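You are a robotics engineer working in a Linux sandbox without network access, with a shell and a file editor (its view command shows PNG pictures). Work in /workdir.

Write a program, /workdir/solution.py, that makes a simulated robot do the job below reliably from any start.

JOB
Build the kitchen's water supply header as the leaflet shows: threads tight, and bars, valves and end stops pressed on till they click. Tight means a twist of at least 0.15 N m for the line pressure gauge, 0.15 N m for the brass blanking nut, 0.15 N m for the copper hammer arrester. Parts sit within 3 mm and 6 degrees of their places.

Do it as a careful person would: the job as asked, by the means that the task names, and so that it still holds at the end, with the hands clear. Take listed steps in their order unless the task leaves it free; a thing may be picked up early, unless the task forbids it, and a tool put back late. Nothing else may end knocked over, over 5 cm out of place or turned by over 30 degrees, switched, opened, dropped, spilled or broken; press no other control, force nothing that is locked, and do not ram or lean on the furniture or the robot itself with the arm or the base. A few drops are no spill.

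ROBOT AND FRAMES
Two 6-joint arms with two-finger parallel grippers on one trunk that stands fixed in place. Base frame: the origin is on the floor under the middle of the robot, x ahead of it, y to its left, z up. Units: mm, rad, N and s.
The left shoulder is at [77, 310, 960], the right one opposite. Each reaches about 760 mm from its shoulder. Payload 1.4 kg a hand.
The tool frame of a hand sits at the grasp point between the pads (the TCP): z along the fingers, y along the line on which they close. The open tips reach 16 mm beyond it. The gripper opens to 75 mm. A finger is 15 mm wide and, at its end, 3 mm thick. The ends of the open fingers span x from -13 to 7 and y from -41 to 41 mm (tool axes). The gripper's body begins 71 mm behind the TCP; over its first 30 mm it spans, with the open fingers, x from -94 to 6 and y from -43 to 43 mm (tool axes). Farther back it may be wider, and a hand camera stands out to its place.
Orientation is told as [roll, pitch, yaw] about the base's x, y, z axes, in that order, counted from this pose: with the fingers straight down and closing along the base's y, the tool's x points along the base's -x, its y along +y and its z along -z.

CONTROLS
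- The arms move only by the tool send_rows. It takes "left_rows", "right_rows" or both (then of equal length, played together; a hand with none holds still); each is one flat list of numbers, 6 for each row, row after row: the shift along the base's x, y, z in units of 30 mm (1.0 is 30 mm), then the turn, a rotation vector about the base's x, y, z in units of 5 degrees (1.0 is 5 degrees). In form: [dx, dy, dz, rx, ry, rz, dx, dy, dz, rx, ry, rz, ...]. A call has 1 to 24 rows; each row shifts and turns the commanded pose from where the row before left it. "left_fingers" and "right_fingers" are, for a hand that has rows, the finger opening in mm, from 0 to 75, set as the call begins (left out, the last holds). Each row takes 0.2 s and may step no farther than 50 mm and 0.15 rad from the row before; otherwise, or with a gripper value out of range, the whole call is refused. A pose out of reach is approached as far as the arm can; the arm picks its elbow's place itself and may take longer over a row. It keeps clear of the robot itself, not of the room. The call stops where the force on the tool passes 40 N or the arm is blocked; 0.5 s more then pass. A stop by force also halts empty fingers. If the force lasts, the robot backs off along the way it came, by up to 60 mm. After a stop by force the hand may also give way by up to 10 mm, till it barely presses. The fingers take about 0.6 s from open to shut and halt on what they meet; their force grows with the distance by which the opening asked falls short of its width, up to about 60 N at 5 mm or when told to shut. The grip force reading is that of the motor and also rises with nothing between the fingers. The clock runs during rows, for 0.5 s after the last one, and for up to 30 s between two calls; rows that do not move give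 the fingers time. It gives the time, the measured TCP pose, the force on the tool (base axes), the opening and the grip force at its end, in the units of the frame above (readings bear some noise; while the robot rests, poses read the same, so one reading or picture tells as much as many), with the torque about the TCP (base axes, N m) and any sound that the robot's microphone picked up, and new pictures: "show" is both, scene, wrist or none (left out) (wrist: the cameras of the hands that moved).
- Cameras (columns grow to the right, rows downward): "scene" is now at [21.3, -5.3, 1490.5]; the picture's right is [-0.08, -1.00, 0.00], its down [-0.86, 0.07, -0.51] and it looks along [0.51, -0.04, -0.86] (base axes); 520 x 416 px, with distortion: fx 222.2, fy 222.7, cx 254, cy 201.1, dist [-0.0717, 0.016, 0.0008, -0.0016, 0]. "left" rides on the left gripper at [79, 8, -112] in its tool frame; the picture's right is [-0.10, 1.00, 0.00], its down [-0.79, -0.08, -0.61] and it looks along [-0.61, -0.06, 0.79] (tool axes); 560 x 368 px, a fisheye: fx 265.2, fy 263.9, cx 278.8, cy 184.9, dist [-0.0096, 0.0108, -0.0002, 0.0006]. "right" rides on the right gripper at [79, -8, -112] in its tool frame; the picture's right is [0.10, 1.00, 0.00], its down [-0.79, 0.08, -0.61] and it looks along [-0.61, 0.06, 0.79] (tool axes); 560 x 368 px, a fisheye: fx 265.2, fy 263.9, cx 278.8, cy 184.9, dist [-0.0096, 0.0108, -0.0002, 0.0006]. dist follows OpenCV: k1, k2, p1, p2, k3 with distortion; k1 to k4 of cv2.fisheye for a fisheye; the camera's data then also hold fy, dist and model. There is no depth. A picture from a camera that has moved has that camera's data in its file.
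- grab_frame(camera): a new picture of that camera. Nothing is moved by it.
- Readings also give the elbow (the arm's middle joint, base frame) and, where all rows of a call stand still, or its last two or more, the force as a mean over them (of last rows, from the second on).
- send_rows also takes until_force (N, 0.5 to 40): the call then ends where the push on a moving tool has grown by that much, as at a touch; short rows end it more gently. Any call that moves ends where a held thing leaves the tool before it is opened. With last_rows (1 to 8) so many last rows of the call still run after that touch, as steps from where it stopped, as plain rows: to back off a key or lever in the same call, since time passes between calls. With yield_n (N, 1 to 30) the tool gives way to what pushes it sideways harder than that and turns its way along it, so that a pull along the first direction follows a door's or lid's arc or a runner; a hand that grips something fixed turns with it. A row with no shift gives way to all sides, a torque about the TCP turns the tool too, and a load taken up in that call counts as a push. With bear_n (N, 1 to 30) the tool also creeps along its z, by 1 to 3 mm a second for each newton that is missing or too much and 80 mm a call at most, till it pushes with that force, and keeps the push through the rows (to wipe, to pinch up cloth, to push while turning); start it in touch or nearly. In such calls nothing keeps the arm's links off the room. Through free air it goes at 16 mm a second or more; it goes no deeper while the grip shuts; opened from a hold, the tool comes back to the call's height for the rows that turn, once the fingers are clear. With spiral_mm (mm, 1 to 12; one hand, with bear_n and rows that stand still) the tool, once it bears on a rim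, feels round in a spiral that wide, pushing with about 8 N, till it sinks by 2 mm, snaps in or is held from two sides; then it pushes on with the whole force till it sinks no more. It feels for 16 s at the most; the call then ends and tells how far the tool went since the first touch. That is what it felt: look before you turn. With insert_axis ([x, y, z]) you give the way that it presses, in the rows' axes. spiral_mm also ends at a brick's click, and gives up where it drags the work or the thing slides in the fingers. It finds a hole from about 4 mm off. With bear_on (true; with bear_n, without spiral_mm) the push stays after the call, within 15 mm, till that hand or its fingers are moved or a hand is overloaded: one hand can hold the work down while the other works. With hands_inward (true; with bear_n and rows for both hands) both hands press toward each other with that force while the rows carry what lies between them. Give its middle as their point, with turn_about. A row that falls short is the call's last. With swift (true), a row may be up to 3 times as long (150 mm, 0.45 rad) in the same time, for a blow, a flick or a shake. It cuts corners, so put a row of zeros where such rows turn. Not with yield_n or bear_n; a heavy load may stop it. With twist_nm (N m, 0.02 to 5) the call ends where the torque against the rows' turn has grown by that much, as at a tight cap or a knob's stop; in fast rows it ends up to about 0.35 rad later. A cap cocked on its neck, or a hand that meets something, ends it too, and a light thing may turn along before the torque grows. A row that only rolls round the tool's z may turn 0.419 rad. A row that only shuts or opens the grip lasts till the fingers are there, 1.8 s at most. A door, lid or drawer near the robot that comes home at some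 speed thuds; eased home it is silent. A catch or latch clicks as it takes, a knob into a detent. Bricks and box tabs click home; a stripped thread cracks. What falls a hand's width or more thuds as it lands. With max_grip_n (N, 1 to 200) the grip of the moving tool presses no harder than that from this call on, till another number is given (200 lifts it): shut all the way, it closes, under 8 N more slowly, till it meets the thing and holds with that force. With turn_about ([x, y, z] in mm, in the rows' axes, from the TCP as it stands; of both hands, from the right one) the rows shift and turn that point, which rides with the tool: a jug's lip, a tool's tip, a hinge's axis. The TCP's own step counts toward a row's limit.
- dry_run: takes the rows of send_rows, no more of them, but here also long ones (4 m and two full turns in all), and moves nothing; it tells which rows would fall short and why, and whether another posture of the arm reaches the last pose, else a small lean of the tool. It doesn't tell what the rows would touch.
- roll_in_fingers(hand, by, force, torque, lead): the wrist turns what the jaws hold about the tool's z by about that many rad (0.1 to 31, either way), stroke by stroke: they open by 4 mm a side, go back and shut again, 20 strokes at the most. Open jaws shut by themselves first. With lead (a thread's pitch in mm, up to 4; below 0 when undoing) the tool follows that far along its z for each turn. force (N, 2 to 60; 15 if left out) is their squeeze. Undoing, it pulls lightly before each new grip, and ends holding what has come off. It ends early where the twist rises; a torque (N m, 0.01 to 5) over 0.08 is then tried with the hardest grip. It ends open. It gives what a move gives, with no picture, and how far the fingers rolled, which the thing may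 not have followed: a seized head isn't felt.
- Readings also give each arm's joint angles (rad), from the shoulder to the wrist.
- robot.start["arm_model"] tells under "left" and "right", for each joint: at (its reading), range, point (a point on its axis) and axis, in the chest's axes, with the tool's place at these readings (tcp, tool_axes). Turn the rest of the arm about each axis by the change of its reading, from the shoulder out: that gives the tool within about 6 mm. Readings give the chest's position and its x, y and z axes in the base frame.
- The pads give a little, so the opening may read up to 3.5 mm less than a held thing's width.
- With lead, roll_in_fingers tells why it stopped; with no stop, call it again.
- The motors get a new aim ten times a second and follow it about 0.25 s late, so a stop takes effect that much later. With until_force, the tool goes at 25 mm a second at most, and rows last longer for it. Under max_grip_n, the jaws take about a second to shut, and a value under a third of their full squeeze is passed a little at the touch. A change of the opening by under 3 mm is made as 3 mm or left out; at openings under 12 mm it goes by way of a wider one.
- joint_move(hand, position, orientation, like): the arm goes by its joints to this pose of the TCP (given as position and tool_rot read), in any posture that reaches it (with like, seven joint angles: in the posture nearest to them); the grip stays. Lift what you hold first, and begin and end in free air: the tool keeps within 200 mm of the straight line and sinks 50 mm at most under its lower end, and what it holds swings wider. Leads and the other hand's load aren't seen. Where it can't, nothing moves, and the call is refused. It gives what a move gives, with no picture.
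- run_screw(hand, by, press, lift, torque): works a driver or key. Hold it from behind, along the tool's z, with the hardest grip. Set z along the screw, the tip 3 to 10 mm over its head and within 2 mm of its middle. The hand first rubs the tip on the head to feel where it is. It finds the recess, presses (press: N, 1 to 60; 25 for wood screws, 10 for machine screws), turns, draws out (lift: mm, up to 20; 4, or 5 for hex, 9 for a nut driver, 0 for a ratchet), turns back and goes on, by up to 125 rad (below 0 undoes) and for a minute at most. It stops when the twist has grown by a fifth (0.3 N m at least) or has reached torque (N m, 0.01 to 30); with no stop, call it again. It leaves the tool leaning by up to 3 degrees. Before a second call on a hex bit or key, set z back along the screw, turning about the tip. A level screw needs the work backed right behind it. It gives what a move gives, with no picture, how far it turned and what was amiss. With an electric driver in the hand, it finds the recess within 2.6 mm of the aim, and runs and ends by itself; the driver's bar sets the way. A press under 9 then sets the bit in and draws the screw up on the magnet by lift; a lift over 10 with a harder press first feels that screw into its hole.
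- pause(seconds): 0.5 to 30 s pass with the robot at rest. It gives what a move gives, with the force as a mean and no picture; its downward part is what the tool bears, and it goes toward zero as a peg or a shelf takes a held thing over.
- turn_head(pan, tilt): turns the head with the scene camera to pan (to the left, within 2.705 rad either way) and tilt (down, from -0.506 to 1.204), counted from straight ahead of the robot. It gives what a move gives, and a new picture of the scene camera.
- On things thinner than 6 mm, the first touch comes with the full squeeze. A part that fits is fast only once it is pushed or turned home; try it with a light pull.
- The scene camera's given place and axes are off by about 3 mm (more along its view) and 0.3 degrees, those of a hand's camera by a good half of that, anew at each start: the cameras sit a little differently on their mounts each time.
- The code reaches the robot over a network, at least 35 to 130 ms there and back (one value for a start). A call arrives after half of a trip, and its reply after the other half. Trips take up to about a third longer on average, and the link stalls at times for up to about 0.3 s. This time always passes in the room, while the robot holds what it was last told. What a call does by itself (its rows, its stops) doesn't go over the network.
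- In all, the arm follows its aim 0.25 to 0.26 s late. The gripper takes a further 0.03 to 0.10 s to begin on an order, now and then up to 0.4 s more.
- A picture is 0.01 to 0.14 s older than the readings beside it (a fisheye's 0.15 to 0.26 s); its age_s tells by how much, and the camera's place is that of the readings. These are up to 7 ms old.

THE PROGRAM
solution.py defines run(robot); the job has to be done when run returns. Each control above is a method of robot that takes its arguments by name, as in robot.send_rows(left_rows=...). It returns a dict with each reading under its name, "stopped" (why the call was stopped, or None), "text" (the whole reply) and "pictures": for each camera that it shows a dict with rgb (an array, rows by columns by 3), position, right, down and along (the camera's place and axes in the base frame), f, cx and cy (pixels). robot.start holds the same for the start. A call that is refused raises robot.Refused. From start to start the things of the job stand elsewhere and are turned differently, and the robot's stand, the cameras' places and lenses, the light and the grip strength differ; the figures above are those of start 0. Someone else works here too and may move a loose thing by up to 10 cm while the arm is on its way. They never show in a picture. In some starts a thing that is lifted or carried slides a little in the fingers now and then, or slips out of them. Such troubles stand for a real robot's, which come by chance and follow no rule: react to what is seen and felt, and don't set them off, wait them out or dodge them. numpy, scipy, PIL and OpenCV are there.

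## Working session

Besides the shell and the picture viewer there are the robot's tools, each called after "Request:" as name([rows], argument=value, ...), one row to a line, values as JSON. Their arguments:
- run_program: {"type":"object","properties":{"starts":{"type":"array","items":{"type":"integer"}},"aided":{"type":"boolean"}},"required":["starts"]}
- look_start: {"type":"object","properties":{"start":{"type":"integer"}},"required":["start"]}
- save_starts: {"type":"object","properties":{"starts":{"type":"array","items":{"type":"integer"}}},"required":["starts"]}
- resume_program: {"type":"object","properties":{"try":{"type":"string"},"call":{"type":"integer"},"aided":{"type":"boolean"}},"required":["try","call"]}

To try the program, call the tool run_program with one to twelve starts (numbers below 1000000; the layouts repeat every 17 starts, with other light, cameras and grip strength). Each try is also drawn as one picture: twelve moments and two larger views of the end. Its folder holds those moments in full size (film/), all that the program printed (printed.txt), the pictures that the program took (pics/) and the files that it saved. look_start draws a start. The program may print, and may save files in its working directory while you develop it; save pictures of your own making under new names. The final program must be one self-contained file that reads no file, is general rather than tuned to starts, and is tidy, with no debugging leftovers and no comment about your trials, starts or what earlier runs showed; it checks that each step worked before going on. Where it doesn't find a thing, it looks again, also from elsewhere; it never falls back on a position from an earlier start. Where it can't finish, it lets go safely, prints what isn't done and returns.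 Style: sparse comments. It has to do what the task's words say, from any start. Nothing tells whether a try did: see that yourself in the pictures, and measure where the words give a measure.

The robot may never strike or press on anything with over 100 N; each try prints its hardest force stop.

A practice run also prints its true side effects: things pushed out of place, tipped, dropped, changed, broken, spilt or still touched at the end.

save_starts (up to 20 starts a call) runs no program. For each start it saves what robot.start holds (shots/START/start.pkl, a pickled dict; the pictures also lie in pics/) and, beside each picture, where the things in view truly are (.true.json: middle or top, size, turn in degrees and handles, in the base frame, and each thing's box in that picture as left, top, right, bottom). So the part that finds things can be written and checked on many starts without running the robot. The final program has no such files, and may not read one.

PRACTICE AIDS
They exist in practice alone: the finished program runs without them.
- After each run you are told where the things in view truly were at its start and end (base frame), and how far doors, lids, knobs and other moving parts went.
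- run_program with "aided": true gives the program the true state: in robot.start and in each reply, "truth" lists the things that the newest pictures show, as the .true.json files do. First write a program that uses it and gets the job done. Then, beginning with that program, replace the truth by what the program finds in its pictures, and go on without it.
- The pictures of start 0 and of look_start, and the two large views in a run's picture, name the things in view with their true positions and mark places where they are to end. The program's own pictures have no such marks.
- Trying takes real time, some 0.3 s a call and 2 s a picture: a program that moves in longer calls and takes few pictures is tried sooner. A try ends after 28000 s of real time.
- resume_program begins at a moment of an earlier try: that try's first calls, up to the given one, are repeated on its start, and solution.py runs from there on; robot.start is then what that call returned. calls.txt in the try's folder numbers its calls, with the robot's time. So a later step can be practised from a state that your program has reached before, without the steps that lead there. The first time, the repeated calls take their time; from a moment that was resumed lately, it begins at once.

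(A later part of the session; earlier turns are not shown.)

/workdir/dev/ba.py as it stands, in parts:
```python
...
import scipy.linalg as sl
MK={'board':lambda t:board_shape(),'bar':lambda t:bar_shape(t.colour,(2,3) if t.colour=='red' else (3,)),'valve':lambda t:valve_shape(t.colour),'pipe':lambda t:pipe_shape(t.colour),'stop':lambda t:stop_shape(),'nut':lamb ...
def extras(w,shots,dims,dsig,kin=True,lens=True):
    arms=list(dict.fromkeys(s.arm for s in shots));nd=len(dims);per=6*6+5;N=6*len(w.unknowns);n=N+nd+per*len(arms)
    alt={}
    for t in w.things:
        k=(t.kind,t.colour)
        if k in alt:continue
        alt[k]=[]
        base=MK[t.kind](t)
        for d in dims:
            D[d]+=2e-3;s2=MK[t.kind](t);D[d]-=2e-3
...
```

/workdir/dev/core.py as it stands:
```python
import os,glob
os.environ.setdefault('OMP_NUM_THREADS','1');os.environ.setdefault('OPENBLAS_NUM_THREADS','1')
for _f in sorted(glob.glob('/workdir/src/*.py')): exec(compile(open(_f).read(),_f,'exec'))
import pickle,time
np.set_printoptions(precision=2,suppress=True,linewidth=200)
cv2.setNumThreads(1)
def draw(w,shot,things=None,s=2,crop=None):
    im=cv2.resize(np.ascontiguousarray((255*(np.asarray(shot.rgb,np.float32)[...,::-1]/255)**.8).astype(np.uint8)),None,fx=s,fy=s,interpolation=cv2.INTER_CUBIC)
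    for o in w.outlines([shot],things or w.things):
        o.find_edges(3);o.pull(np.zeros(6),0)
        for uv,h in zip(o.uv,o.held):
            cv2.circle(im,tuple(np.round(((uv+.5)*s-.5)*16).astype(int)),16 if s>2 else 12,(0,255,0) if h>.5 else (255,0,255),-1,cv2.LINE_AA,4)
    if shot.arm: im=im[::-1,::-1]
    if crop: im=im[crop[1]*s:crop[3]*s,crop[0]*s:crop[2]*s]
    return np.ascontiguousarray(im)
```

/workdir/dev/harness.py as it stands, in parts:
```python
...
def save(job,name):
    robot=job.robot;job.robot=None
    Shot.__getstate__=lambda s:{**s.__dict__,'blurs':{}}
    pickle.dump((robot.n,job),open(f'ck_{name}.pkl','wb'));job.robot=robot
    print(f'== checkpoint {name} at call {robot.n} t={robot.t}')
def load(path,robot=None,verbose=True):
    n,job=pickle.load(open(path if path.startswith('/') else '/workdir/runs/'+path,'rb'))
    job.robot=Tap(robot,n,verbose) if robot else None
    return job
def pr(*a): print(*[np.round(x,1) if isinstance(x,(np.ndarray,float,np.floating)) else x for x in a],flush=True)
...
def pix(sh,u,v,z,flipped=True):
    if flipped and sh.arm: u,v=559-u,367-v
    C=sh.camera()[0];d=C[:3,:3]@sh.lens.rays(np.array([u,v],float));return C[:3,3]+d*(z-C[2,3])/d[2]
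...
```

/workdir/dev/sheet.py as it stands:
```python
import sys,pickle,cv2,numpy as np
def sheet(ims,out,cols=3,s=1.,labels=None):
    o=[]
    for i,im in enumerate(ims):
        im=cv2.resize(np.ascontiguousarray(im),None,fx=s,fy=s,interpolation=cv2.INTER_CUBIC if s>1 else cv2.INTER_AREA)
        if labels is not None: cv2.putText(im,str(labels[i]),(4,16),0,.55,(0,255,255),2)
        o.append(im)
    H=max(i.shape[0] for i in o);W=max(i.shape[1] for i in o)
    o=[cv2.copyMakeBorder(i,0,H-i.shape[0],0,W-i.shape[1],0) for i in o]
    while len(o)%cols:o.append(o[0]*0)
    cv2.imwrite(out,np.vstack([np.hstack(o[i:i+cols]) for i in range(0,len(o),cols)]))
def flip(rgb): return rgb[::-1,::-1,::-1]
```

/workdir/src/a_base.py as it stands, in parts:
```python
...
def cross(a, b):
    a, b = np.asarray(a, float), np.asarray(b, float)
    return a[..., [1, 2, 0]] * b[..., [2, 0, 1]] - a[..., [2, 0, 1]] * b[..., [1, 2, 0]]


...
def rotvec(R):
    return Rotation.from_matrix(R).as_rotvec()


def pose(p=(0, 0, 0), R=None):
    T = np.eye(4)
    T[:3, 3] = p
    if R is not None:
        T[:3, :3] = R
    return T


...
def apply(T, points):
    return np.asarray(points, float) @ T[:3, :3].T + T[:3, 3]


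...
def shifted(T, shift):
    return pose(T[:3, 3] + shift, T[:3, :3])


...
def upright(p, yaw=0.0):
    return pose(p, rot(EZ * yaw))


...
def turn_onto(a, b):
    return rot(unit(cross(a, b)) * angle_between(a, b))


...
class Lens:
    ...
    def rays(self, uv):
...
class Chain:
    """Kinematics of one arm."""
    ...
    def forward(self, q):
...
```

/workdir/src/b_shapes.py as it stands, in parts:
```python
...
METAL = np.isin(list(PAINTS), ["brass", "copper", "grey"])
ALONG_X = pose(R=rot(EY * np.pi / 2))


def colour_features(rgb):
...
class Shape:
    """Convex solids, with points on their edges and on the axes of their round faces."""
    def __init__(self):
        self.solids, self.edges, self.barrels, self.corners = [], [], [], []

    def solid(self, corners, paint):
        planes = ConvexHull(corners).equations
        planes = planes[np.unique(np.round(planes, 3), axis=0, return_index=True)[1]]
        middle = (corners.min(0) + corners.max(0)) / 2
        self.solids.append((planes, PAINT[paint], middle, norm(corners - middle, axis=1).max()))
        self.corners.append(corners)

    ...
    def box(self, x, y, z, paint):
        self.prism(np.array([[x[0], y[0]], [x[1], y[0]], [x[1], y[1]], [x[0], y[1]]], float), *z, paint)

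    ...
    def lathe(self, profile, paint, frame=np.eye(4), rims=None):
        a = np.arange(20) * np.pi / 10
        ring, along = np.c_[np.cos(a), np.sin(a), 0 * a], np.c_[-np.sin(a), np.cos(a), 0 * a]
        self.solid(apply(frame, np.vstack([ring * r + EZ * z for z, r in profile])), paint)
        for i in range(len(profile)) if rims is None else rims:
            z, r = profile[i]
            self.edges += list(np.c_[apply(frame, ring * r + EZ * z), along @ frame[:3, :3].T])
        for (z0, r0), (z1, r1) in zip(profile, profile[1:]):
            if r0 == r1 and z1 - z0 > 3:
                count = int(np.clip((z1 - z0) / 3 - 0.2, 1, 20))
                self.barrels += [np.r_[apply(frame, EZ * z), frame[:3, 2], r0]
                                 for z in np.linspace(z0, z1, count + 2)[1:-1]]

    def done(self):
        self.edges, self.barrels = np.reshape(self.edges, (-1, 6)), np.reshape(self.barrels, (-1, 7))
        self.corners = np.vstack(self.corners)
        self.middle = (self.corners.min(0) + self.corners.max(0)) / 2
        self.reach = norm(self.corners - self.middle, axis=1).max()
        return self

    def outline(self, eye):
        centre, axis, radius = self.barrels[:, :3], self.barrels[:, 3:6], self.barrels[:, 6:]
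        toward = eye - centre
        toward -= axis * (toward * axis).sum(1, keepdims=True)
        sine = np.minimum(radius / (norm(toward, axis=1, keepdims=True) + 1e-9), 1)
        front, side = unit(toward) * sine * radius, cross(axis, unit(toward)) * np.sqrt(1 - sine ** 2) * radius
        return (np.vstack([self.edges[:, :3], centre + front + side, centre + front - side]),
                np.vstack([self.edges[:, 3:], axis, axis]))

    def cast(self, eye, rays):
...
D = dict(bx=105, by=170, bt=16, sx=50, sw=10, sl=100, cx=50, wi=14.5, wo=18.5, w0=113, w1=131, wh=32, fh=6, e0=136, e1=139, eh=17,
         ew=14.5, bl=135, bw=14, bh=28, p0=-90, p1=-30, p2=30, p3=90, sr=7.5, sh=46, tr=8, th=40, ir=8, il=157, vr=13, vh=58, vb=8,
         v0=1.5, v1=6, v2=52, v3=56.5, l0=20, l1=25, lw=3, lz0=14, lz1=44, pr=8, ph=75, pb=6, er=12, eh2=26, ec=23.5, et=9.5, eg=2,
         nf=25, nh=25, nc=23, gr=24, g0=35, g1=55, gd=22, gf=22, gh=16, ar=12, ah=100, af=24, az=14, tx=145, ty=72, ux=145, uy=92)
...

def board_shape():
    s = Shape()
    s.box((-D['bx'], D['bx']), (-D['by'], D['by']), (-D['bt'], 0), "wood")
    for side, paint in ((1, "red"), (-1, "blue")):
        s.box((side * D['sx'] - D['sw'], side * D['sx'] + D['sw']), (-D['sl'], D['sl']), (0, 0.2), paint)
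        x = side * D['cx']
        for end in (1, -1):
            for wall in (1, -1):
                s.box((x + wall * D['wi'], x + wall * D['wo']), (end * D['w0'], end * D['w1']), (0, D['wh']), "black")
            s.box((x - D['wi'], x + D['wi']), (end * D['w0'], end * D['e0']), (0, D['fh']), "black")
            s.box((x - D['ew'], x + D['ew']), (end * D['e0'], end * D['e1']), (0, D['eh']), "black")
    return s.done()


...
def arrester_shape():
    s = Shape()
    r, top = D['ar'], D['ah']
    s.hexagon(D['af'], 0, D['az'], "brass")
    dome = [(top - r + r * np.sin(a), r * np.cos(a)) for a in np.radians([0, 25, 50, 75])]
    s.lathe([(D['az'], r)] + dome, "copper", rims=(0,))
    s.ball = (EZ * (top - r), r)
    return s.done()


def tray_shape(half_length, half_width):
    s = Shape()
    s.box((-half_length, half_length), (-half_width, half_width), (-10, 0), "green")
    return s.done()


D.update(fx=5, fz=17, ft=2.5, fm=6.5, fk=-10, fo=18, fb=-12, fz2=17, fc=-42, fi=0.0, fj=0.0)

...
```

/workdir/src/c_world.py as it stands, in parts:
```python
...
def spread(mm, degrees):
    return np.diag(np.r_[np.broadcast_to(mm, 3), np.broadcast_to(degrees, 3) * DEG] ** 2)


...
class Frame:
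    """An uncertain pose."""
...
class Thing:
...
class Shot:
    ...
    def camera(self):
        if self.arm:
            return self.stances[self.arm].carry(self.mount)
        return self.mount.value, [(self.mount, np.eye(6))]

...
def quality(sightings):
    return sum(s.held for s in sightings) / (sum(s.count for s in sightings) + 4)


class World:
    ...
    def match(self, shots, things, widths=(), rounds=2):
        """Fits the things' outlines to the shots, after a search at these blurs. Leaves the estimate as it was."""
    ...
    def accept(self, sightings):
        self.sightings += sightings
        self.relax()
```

View /workdir/v/a.png

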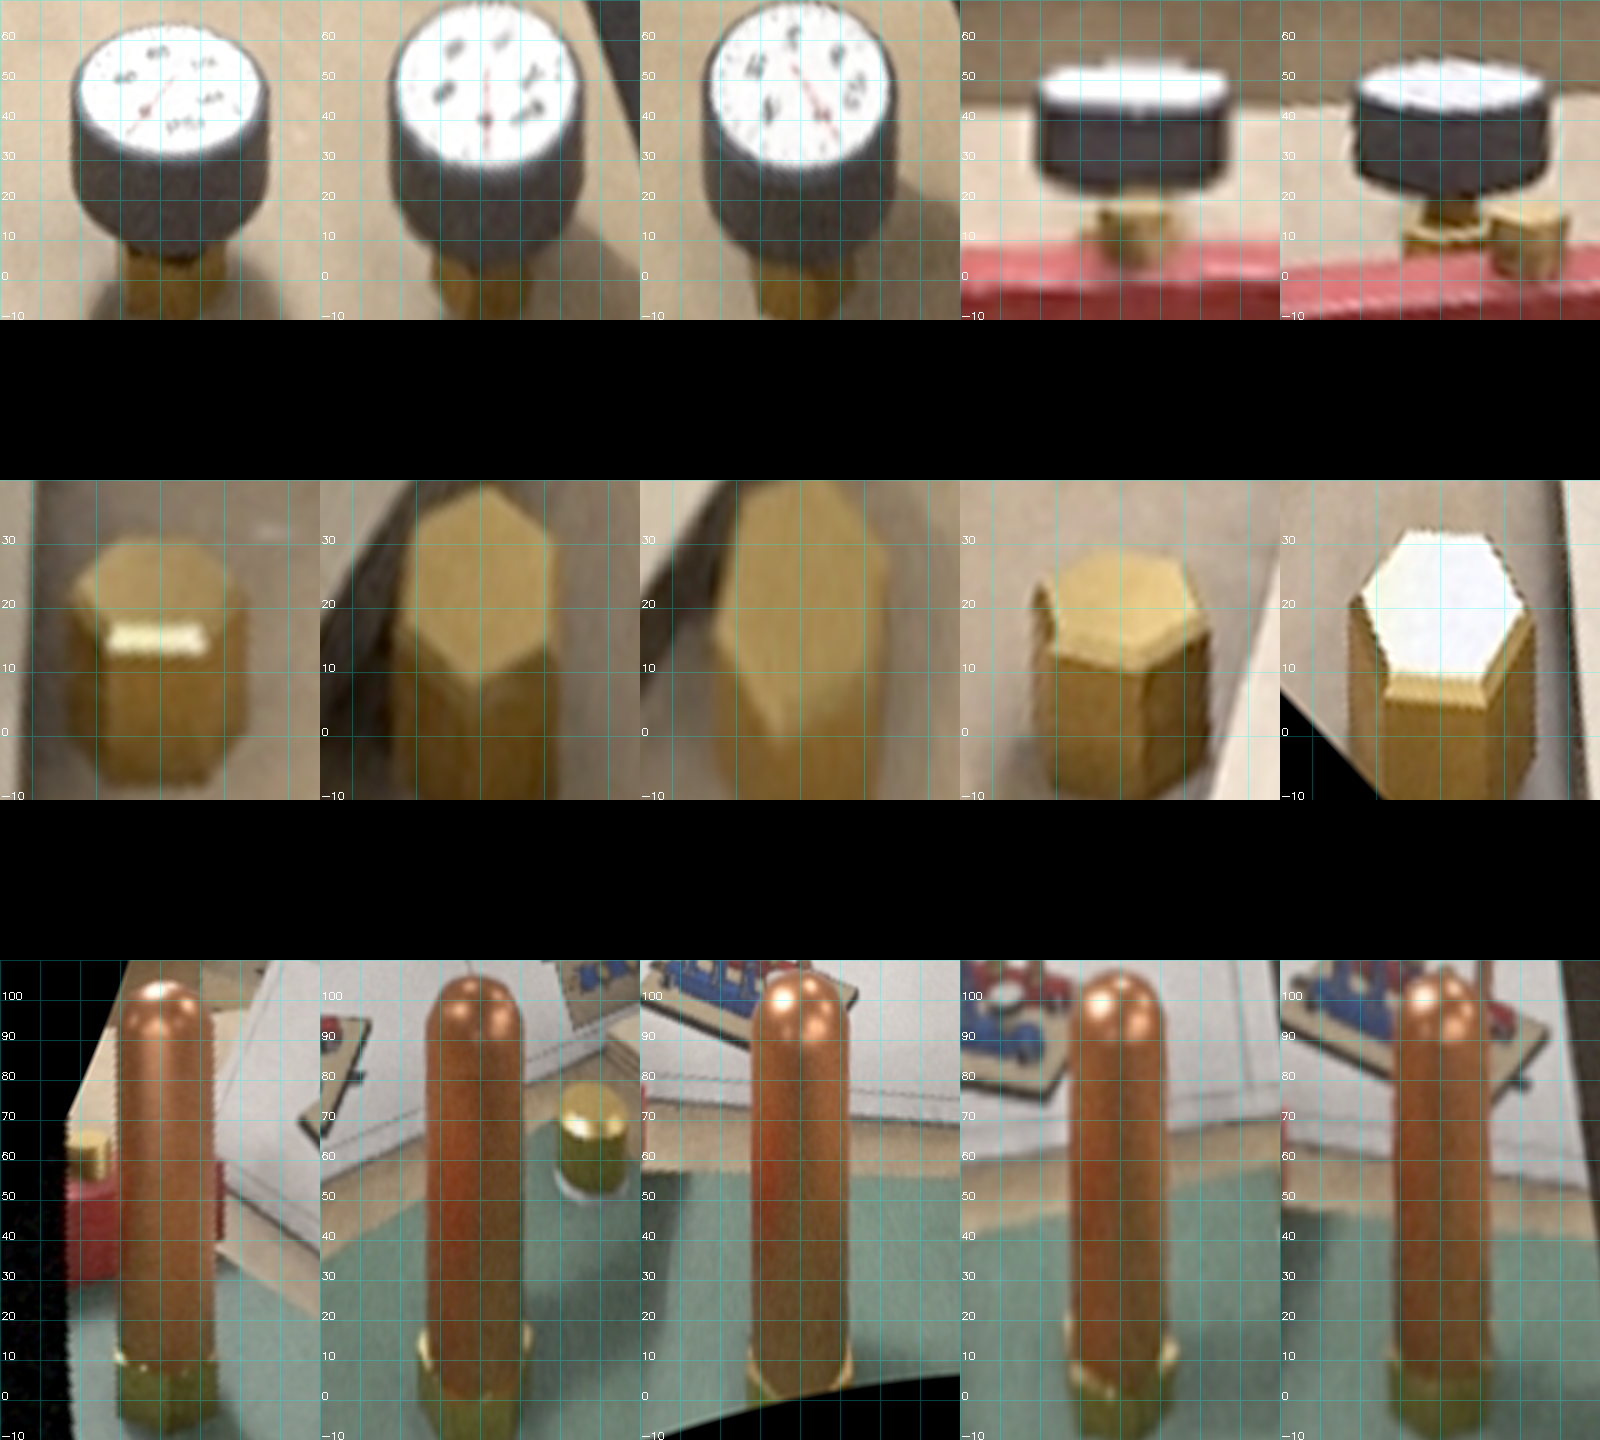

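```bash
cd /workdir; python3 - <<'E'
import re
s=open('src/b_shapes.py').read()
s=s.replace("self.solids, self.edges, self.barrels, self.corners = [], [], [], []","self.solids, self.edges, self.barrels, self.corners, self.balls = [], [], [], [], []")
s=s.replace("""        return (np.vstack([self.edges[:, :3], centre + front + side, centre + front - side]),
                np.vstack([self.edges[:, 3:], axis, axis]))
""","""        edges = [self.edges, np.c_[centre + front + side, axis], np.c_[centre + front - side, axis]]
        for centre, radius in self.balls:
            sine, facing = min(radius / norm(eye - centre), 1), turn_onto(EZ, eye - centre)
            rim = (RING * np.sqrt(1 - sine ** 2) + EZ * sine) * radius
            edges.append(np.c_[centre + rim @ facing.T, cross(EZ, RING) @ facing.T])
        edges = np.vstack(edges)
        return edges[:, :3], edges[:, 3:]
""")
s=s.replace("""        a = np.arange(20) * np.pi / 10
        ring, along = np.c_[np.cos(a), np.sin(a), 0 * a], np.c_[-np.sin(a), np.cos(a), 0 * a]
        self.solid(apply(frame, np.vstack([ring * r""","""        self.solid(apply(frame, np.vstack([RING * r""")
s=s.replace("np.c_[apply(frame, ring * r + EZ * z), along @ frame[:3, :3].T]","np.c_[apply(frame, RING * r + EZ * z), cross(EZ, RING) @ frame[:3, :3].T]")
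s=s.replace("ALONG_X = pose(R=rot(EY * np.pi / 2))\n","ALONG_X = pose(R=rot(EY * np.pi / 2))\nRING = np.array([rot(EZ * i * np.pi / 10)[:, 0] for i in range(20)])\n")
s=s.replace("    s.ball = (EZ * (top - r), r)\n","    s.balls.append((EZ * (top - r), r))\n")
s=s.replace("def board_shape","D.update(nf=24,nh=21,nc=19,gr=24.5,g0=26,g1=48,gd=23,gf=24,gh=14,ah=102,tx=142,ty=90,ux=142,uy=90,kx=132,ky=15,kz=20)\n\n\ndef board_shape")
s=s.replace("D.update(fx=5","""def rack_shape():
    s = Shape()
    s.box((-D['kx'], D['kx']), (-D['ky'], D['ky']), (0, D['kz']), "wood")
    return s.done()


D.update(fx=5""")
open('src/b_shapes.py','w').write(s)
s=open('dev/ba.py').read()
s=s.replace("'arrester':lambda t:arrester_shape()}","'arrester':lambda t:arrester_shape(),'rack':lambda t:rack_shape(),'tray':lambda t:tray_shape(*((D['tx'],D['ty']) if t.colour=='left' else (D['ux'],D['uy'])))}")
s=s.replace("for s in shots));nd","for s in shots if s.arm));nd")
open('dev/ba.py','w').write(s)
E
cat > /tmp/a.py <<'E'
import sys; sys.path.insert(0,'/workdir/dev')
from harness import *
from ba import *
rig=load('006_start3/ck_cal.pkl');w=rig.world;S=rig.shots[1:]
for t in w.things:t.shape=MK[t.kind](t)
for a in rig.arms:a.covers={}
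def add(kind,col,p,yaws,sig,widths=(3,1.5)):
    best=None
    t=Thing(kind,col,None);t.shape=MK[kind](t);t.frame=w.add(Frame(upright(p)),spread(*sig))
    for y in yaws:
        t.frame.value=upright(p,y*DEG);Q=w.match(S,[t],widths);q=quality(Q)
        if best is None or q>best[0]:best=(q,Q,y)
    t.frame.value=upright(p,best[2]*DEG);w.things.append(t);w.accept([x for x in best[1] if x.held>.2*x.count]);pr(kind,round(best[0],2),t.p,rotvec(t.T[:3,:3])/DEG,len(best[1]));return t
add('rack','',(485,-217,750),[-2],([5,2,.3],[.1,.1,1]))
add('tray','left',(482,285,750),[4],([5,5,.3],[.1,.1,1]))
add('tray','right',(482,-285,750),[-2],([5,5,.3],[.1,.1,1]))
add('stop','',(482,215,750),[0],([2,2,.3],[.1,.1,1]))
add('gauge','',(512,472,740),[0,15,30,45],([2,2,.3],[.1,.1,8]))
add('nut','',(412,89,740),[0,15,30,45],([2,2,.3],[.1,.1,8]))
add('arrester','',(558,291,750),[0,15,30,45],([2,2,.3],[.1,.1,8]))
dims='nf nh nc gr g0 g1 gd gf gh ar ah af az tx ty ux uy kx ky kz'.split()
for it in range(4):
    solve,N,nd,per,al,res=extras(w,S,dims,np.full(len(dims),1.5))
    x,s,ev=solve()
    for j,d in enumerate(dims):D[d]+=x[N+j]
    print(' '.join(f'{d}={D[d]:.1f}({s[N+j]:.1f})' for j,d in enumerate(dims)))
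    new=w.things[17:]
    for t in new:t.shape=MK[t.kind](t)
    w.sightings=[q for q in w.sightings if q.thing not in new];Q=w.match(S,new);w.accept([q for q in Q if q.held>.2*q.count])
    print([(t.kind,round(quality([q for q in Q if q.thing is t]),2)) for t in new])
for t in w.things:pr(t.name,t.p,rotvec(t.T[:3,:3])/DEG)
rig.robot=type('R',(),dict(n=43,t=0));import os;os.chdir('/workdir/runs/006_start3');save(rig,'cal2')
sheet([draw(w,rig.shots[i],s=2) for i in (5,8,17,20)],'/workdir/v/a.png',2,.8)
E
python3 /tmp/a.py
```

```text
rack 0.3 [ 483.5 -216.5  749.6] [-0.  -0.1 -2.5] 15
tray 0.6 [476.4 287.  749.4] [-0.2  0.4  4.4] 15
tray 0.6 [ 483.3 -285.9  749.2] [ 0.1  0.5 -2.5] 15
stop 0.7 [481.7 215.1 750.2] [ 0.1 -0.  -0. ] 10
gauge 0.7 [514.5 472.5 740.5] [-0.1  0.6 49.7] 8
nut 0.5 [412.3  87.6 740.8] [ 0.1 -0.  28.9] 12
arrester 0.7 [559.6 291.4 749.8] [ -0.   -0.2 -24. ] 14
nf=25.0(0.1) nh=22.7(0.1) nc=20.8(0.1) gr=24.3(0.1) g0=27.1(0.2) g1=48.5(0.2) gd=22.4(0.1) gf=24.6(0.2) gh=14.1(0.2) ar=12.2(0.1) ah=102.2(0.2) af=24.4(0.1) az=14.5(0.1) tx=140.4(0.1) ty=89.9(0.1) ux=140.1(0.2) uy=89.9(0.1) kx=132.2(0.1) ky=15.2(0.1) kz=20.4(0.3)
[('rack', np.float64(0.48)), ('tray', np.float64(0.71)), ('tray', np.float64(0.73)), ('stop', np.float64(0.69)), ('gauge', np.float64(0.73)), ('nut', np.float64(0.62)), ('arrester', np.float64(0.71))]
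nf=25.2(0.1) nh=23.0(0.1) nc=21.1(0.1) gr=24.4(0.1) g0=27.3(0.2) g1=48.3(0.2) gd=22.3(0.1) gf=24.9(0.2) gh=13.8(0.2) ar=12.2(0.1) ah=102.3(0.2) af=24.6(0.1) az=14.8(0.1) tx=140.2(0.1) ty=89.8(0.1) ux=139.7(0.1) uy=89.7(0.1) kx=132.2(0.1) ky=15.2(0.1) kz=20.2(0.3)
[('rack', np.float64(0.48)), ('tray', np.float64(0.73)), ('tray', np.float64(0.72)), ('stop', np.float64(0.68)), ('gauge', np.float64(0.75)), ('nut', np.float64(0.63)), ('arrester', np.float64(0.72))]
nf=25.2(0.1) nh=23.1(0.1) nc=21.1(0.1) gr=24.6(0.1) g0=27.6(0.2) g1=48.2(0.2) gd=22.2(0.1) gf=24.9(0.2) gh=13.8(0.2) ar=12.2(0.1) ah=102.3(0.2) af=24.7(0.1) az=15.0(0.1) tx=140.2(0.1) ty=89.9(0.1) ux=139.6(0.1) uy=89.8(0.1) kx=132.2(0.1) ky=15.3(0.1) kz=20.1(0.3)
[('rack', np.float64(0.48)), ('tray', np.float64(0.74)), ('tray', np.float64(0.73)), ('stop', np.float64(0.68)), ('gauge', np.float64(0.76)), ('nut', np.float64(0.63)), ('arrester', np.float64(0.72))]
nf=25.2(0.1) nh=23.1(0.1) nc=21.0(0.1) gr=24.6(0.1) g0=27.7(0.2) g1=48.2(0.2) gd=22.2(0.1) gf=24.9(0.2) gh=13.8(0.2) ar=12.2(0.1) ah=102.3(0.2) af=24.8(0.1) az=15.0(0.1) tx=140.2(0.1) ty=89.9(0.1) ux=139.6(0.1) uy=89.8(0.1) kx=132.3(0.1) ky=15.4(0.1) kz=20.0(0.3)
[('rack', np.float64(0.48)), ('tray', np.float64(0.74)), ('tray', np.float64(0.74)), ('stop', np.float64(0.68)), ('gauge', np.float64(0.76)), ('nut', np.float64(0.63)), ('arrester', np.float64(0.71))]
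board [538.   -0.1 757.9] [-0.   0.1  0. ]
red pipe [ 373.7 -213.   750.5] [  0.1  -0.  -92. ]
red pipe [ 541.6 -219.9  749.9] [ -0.   -0.1 -92. ]
blue pipe [ 429.5 -215.5  750.5] [  0.   -0.1 -92. ]
blue pipe [ 597.4 -222.4  749.8] [  0.  -0. -92.]
blue pipe [ 485.4 -217.9  750.6] [  0.1   0.  -92. ]
red bar [479.9 357.6 750.2] [0.  0.2 4.4]
red valve [ 371.  -278.7  750. ] [  0.   -0.  -91.9]
stop [369.3 206.6 750.1] [ -0.   -0.1 -86. ]
red valve [ 538.8 -285.8  749.9] [  0.1  -0.  -92.1]
stop [536.7 219.3 750. ] [ -0.  -0. -86.]
blue bar [ 489.9 -355.9  750. ] [ 0.   0.2 -2.5]
blue valve [ 427.  -281.1  749.9] [  0.1  -0.  -91.7]
stop [425.1 210.9 750.1] [ -0.    0.1 -86. ]
blue valve [ 594.9 -288.2  749.6] [  0.   -0.  -92.1]
stop [592.6 223.6 750. ] [ -0.1  -0.1 -86. ]
blue valve [ 483.  -283.4  749.9] [  0.2  -0.1 -91.9]
rack [ 483.1 -216.6  749.5] [ 0.  -0.1 -2.5]
left tray [474.7 287.1 750.1] [-0.   0.1  4.4]
right tray [ 482.  -285.4  750.2] [ 0.1 -0.  -2.4]
stop [480.9 215.2 750. ] [0. 0. 0.]
gauge [514.2 472.5 740. ] [-0.  -0.  50.7]
nut [412.2  87.4 740. ] [-0.1  0.  28.1]
arrester [559.4 291.3 749.8] [ -0.   -0.  -24.4]
== checkpoint cal2 at call 43 t=0
```

View /workdir/v/a.png

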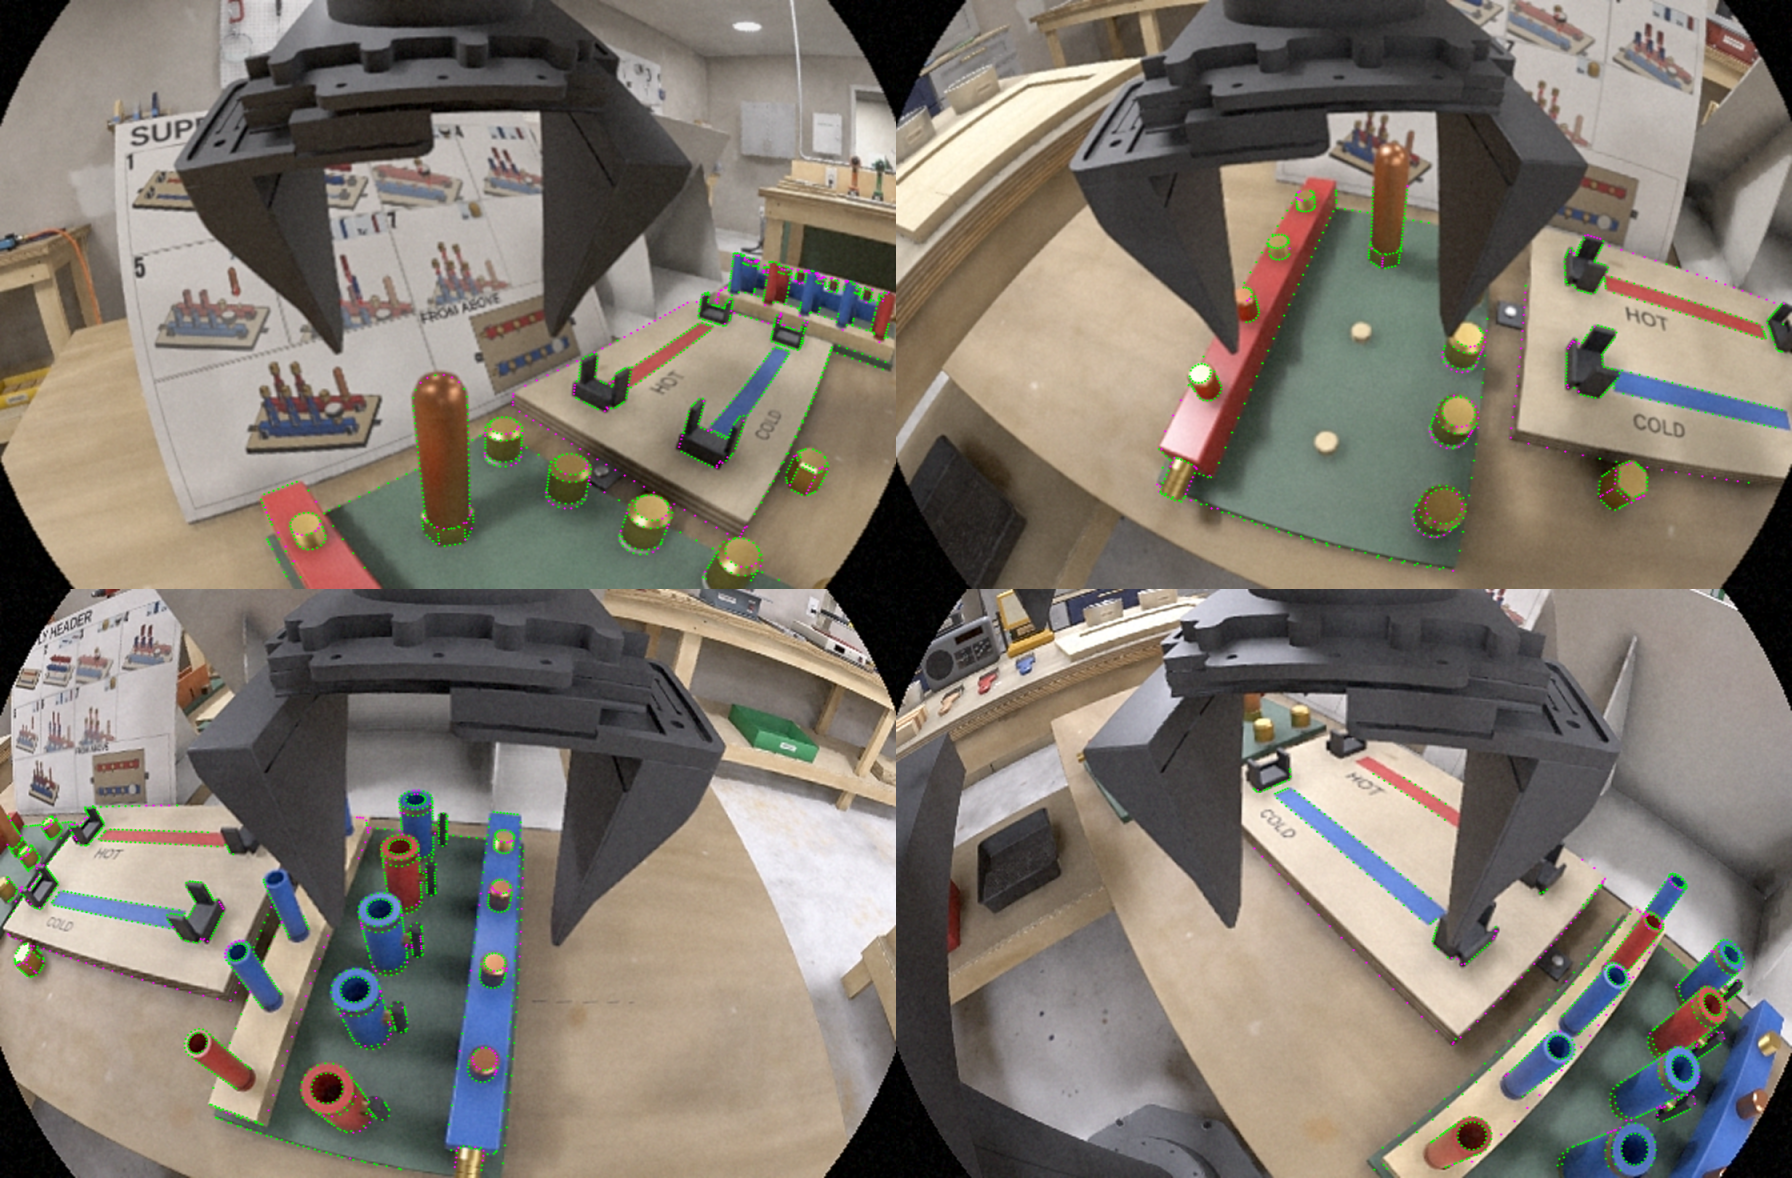

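```bash
cd /workdir
sed -i "s/^D.update(nf=24.*/D.update(nf=25.1,nh=23,nc=21,gr=24.6,g0=27.8,g1=48.1,gd=22.2,gf=25,gh=14,ah=102.3,ar=12.2,af=25,az=15,tx=140,ty=90,ux=140,uy=90,kx=132.2,ky=15.3,kz=20)/" src/b_shapes.py
cat > /tmp/a.py <<'E'
import sys; sys.path.insert(0,'/workdir/dev')
from harness import *
import json
np.set_printoptions(precision=4)
st=pickle.load(open('/workdir/shots/3/start.pkl','rb'))
for side in ('left','right'):
    c=Chain(st,side);print(c.low,c.high);T,J,p=c.forward(np.array([0,np.pi/2,np.pi/2,0,np.pi/2,0]));print(p-p[0],p[0]);print(J[3:].T);print(shifted(T,-p[0]))
print(st['arm_model']['left'])
for n in range(17):
    tr=json.load(open(f'/workdir/shots/{n}/pics/000_scene.true.json'))['things']
    f=lambda k:[t for t in tr if k in t['name']]
    P=np.array([t['centre'] for t in f('pipe')]);print(n,'pipes',P.mean(0)[:2].round(),f('pipe')[0]['yaw']+90,'bars',[(t['centre'][:2],t['yaw'],t['tilt']) for t in f('bar')],[(t['name'][:9],t['centre'],t['yaw'],t['tilt']) for t in tr if t['tilt'] and 'bar' not in t['name']])
E
python3 /tmp/a.py
```

```text
[-2.5831 -1.5359  0.0349 -1.5359  0.0349 -2.0595] [3.0194 2.0595 3.0543 1.5359 3.1067 2.0595]
[[   0.        0.        0.    ]
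 [  20.0412   -0.0065   40.9   ]
 [ 283.9944   -0.0282   40.8972]
 [ 343.9913   -0.077  -204.0819]
 [ 383.5188    0.0094 -278.0648]
 [ 343.9614    0.0328 -313.3893]] [ 60.  300.1 919. ]
[[ 0.      0.     -1.    ]
 [ 0.      1.      0.    ]
 [ 0.      1.     -0.    ]
 [ 0.      1.     -0.    ]
 [ 1.     -0.     -0.0001]
 [ 0.0001 -0.      1.    ]]
[[  -1.        0.       -0.0001  300.018 ]
 [   0.        1.        0.       -0.0003]
 [   0.0001    0.       -1.     -444.3344]
 [   0.        0.        0.        1.    ]]
[-2.5831 -1.5359  0.0349 -1.5359  0.0349 -2.0595] [3.0194 2.0595 3.0543 1.5359 3.1067 2.0595]
[[   0.        0.        0.    ]
 [  20.0062    0.0097   40.9   ]
 [ 283.9614    0.0322   40.866 ]
 [ 344.0184    0.0413 -204.1036]
 [ 383.5105   -0.0506 -278.1705]
 [ 343.9552   -0.0297 -313.4136]] [  60.  -299.9  919. ]
[[ 0.      0.      1.    ]
 [ 0.      1.      0.    ]
 [ 0.      1.      0.    ]
 [ 0.      1.      0.    ]
 [-1.      0.      0.0001]
 [-0.     -0.0001 -1.    ]]
[[  -1.        0.0001   -0.      300.0101]
 [   0.0001    1.       -0.0001   -0.083 ]
 [   0.       -0.0001   -1.     -444.4187]
 [   0.        0.        0.        1.    ]]
{'at': [-0.48852, 0.085, 0.0, 1.77238, 1.28212, 1.59034, -0.48747], 'range': [[-2.58309, 3.01942], [-1.53589, 2.05949], [0.0, 0.0], [0.03491, 3.05433], [-1.53589, 1.53589], [0.03491, 3.10669], [-2.05949, 2.05949]], 'point': [[60.0, 300.0, -40.9], [77.7, 309.4, 0.0], [77.7, 309.4, 0.0], [97.5, 319.9, 263.0], [320.0, 438.1, 251.3], [355.0, 456.8, 177.4], [319.8, 438.9, 142.0]], 'axis': [[0.0, 0.0, -1.0], [-0.4693, 0.883, 0.0], [0.0, 0.0, 0.0], [-0.4693, 0.883, 0.0], [-0.4693, 0.883, 0.0], [0.883, 0.4693, 0.002], [0.0074, -0.0182, 0.9998]], 'slides': [False, False, False, False, False, False, False], 'tcp': [274.9, 441.2,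 11.4], 'tool_axes': [[-1.0, -0.0011, 0.0074], [-0.001, 0.9998, 0.0183], [-0.0074, 0.0182, -0.9998]]}
0 pipes [ 479. -226.] -1.0 bars [([461.0, 421.0], 6.0, 0), ([477.0, -364.0], -1.0, 0)] [('red push-', [319.0, -287.0, 755.0], -164.0, 102)]
1 pipes [ 484. -231.] -7.0 bars [([456.0, 388.0], 1.0, 0), ([467.0, -368.0], -7.0, 0)] []
2 pipes [ 488. -216.] -5.0 bars [([467.0, 409.0], 1.0, 0), ([474.0, -353.0], -5.0, 0)] [('red push-', [356.0, -267.0, 763.0], 171.0, 90)]
3 pipes [ 485. -217.] -2.0 bars [([470.0, 356.0], 4.0, 0), ([479.0, -355.0], -2.0, 0)] []
4 pipes [ 480. -286.] 3.0 bars [([479.0, 325.0], 0.0, 0), ([487.0, -424.0], 3.0, 0)] [('red push-', [354.0, -351.0, 763.0], -177.0, 90)]
5 pipes [ 466. -181.] 5.0 bars [([494.0, 473.0], 2.0, 0), ([474.0, -358.0], -10.0, 9)] [('red push-', [341.0, -249.0, 763.0], 163.0, 90)]
6 pipes [ 524. -260.] -4.0 bars [([524.0, 406.0], -6.0, 0), ([531.0, -436.0], 19.0, 8)] [('red push-', [357.0, -318.0, 754.0], 144.0, 71)]
7 pipes [ 514. -212.] 1.0 bars [([523.0, 405.0], 2.0, 0), ([515.0, -350.0], 1.0, 0)] []
8 pipes [ 519. -186.] 4.0 bars [([529.0, 425.0], 0.0, 0), ([528.0, -323.0], 4.0, 0)] []
9 pipes [ 521. -203.] -5.0 bars [([522.0, 412.0], -2.0, 0), ([508.0, -340.0], -5.0, 0)] [('brass end', [687.0, 263.0, 752.0], 94.0, 88)]
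10 pipes [ 482. -233.] 0.0 bars [([495.0, 431.0], -7.0, 0), ([481.0, -371.0], 0.0, 0)] []
11 pipes [ 511. -234.] -2.0 bars [([513.0, 422.0], 0.0, 0), ([506.0, -372.0], -2.0, 0)] []
12 pipes [ 513. -219.] 3.0 bars [([514.0, 393.0], 1.0, 0), ([519.0, -357.0], 3.0, 0)] [('red push-', [367.0, -293.0, 754.0], 177.0, 90), ('blue push', [647.0, -278.0, 763.0], -1.0, 90)]
13 pipes [ 481. -190.] 1.0 bars [([483.0, 411.0], 6.0, 0), ([481.0, -328.0], 1.0, 0)] []
14 pipes [ 524. -181.] 2.0 bars [([546.0, 444.0], -2.0, 0), ([528.0, -319.0], 2.0, 0)] [('red push-', [369.0, -259.0, 755.0], -165.0, 103), ('brass end', [377.0, 310.0, 752.0], 84.0, 88)]
15 pipes [ 540. -225.] -4.0 bars [([542.0, 437.0], -3.0, 0), ([531.0, -363.0], -4.0, 0)] []
16 pipes [ 482. -271.] -7.0 bars [([479.0, 375.0], 0.0, 0), ([465.0, -408.0], -7.0, 0)] []
```

```bash
cd /workdir/dev; cat >> harness.py <<'E'
def tri(obs):
    A=np.zeros((3,3));b=np.zeros(3);L=[]
    for sh,u,v in obs:
        if sh.arm:u,v=559-u,367-v
        C=sh.camera()[0];d=C[:3,:3]@sh.lens.rays(np.array([u,v],float));M=np.eye(3)-np.outer(d,d);A+=M;b+=M@C[:3,3];L.append((M,C[:3,3]))
    X=np.linalg.solve(A,b);return X.round(),round(max(norm(M@(X-c)) for M,c in L),1)
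E
cat > /tmp/a.py <<'E'
import sys; sys.path.insert(0,'/workdir/dev')
from harness import *
from sheet import sheet
rig=load('006_start3/ck_cal2.pkl');S=rig.shots
o=lambda i:(S[i],)
print('leaflet BL',tri([(S[5],118,692-368),(S[6],812-560,652-368)]),pix(S[5],118,692-368,740),pix(S[6],812-560,652-368,740))
print('leaflet BR',pix(S[3],903-560,298,740),pix(S[13],757-560,298,740),pix(S[12],311,300,740))
print('leaflet TL',tri([(S[5],72,447-368),(S[6],846-560,438-368),(S[13],578-560,90)]))
print('leaflet TR',tri([(S[13],778-560,62),(S[12],355,98)]))
print('stand base front',pix(S[13],781-560,277,740),pix(S[16],865-560,657-368,740),pix(S[15],440,698-368,740))
print('stand TR',tri([(S[15],504,460-368),(S[16],853-560,440-368),(S[4],1537-1120,57)]))
ims=[cv2.imread(f'/workdir/shots/{n}/pics/000_scene.png')[70:290,90:430] for n in (3,4,5,8,9,12)]
sheet(ims,'/workdir/v/a.png',3,1.7,labels=(3,4,5,8,9,12))
E
python3 /tmp/a.py
```

```text
leaflet BL (array([649., 435., 742.]), np.float64(1.8)) [653.82 436.31 740.  ] [648.38 435.87 740.  ]
leaflet BR [667.93  11.13 740.  ] [667.44   4.35 740.  ] [667.48  30.28 740.  ]
leaflet TL (array([ 779.,  434., 1001.]), np.float64(6.2))
leaflet TR (array([649., -18., 969.]), np.float64(1.5))
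stand base front [716.81 -12.26 740.  ] [ 650.56 -434.71  740.  ] [ 655.13 -435.18  740.  ]
stand TR (array([ 733., -443.,  988.]), np.float64(13.6))
```

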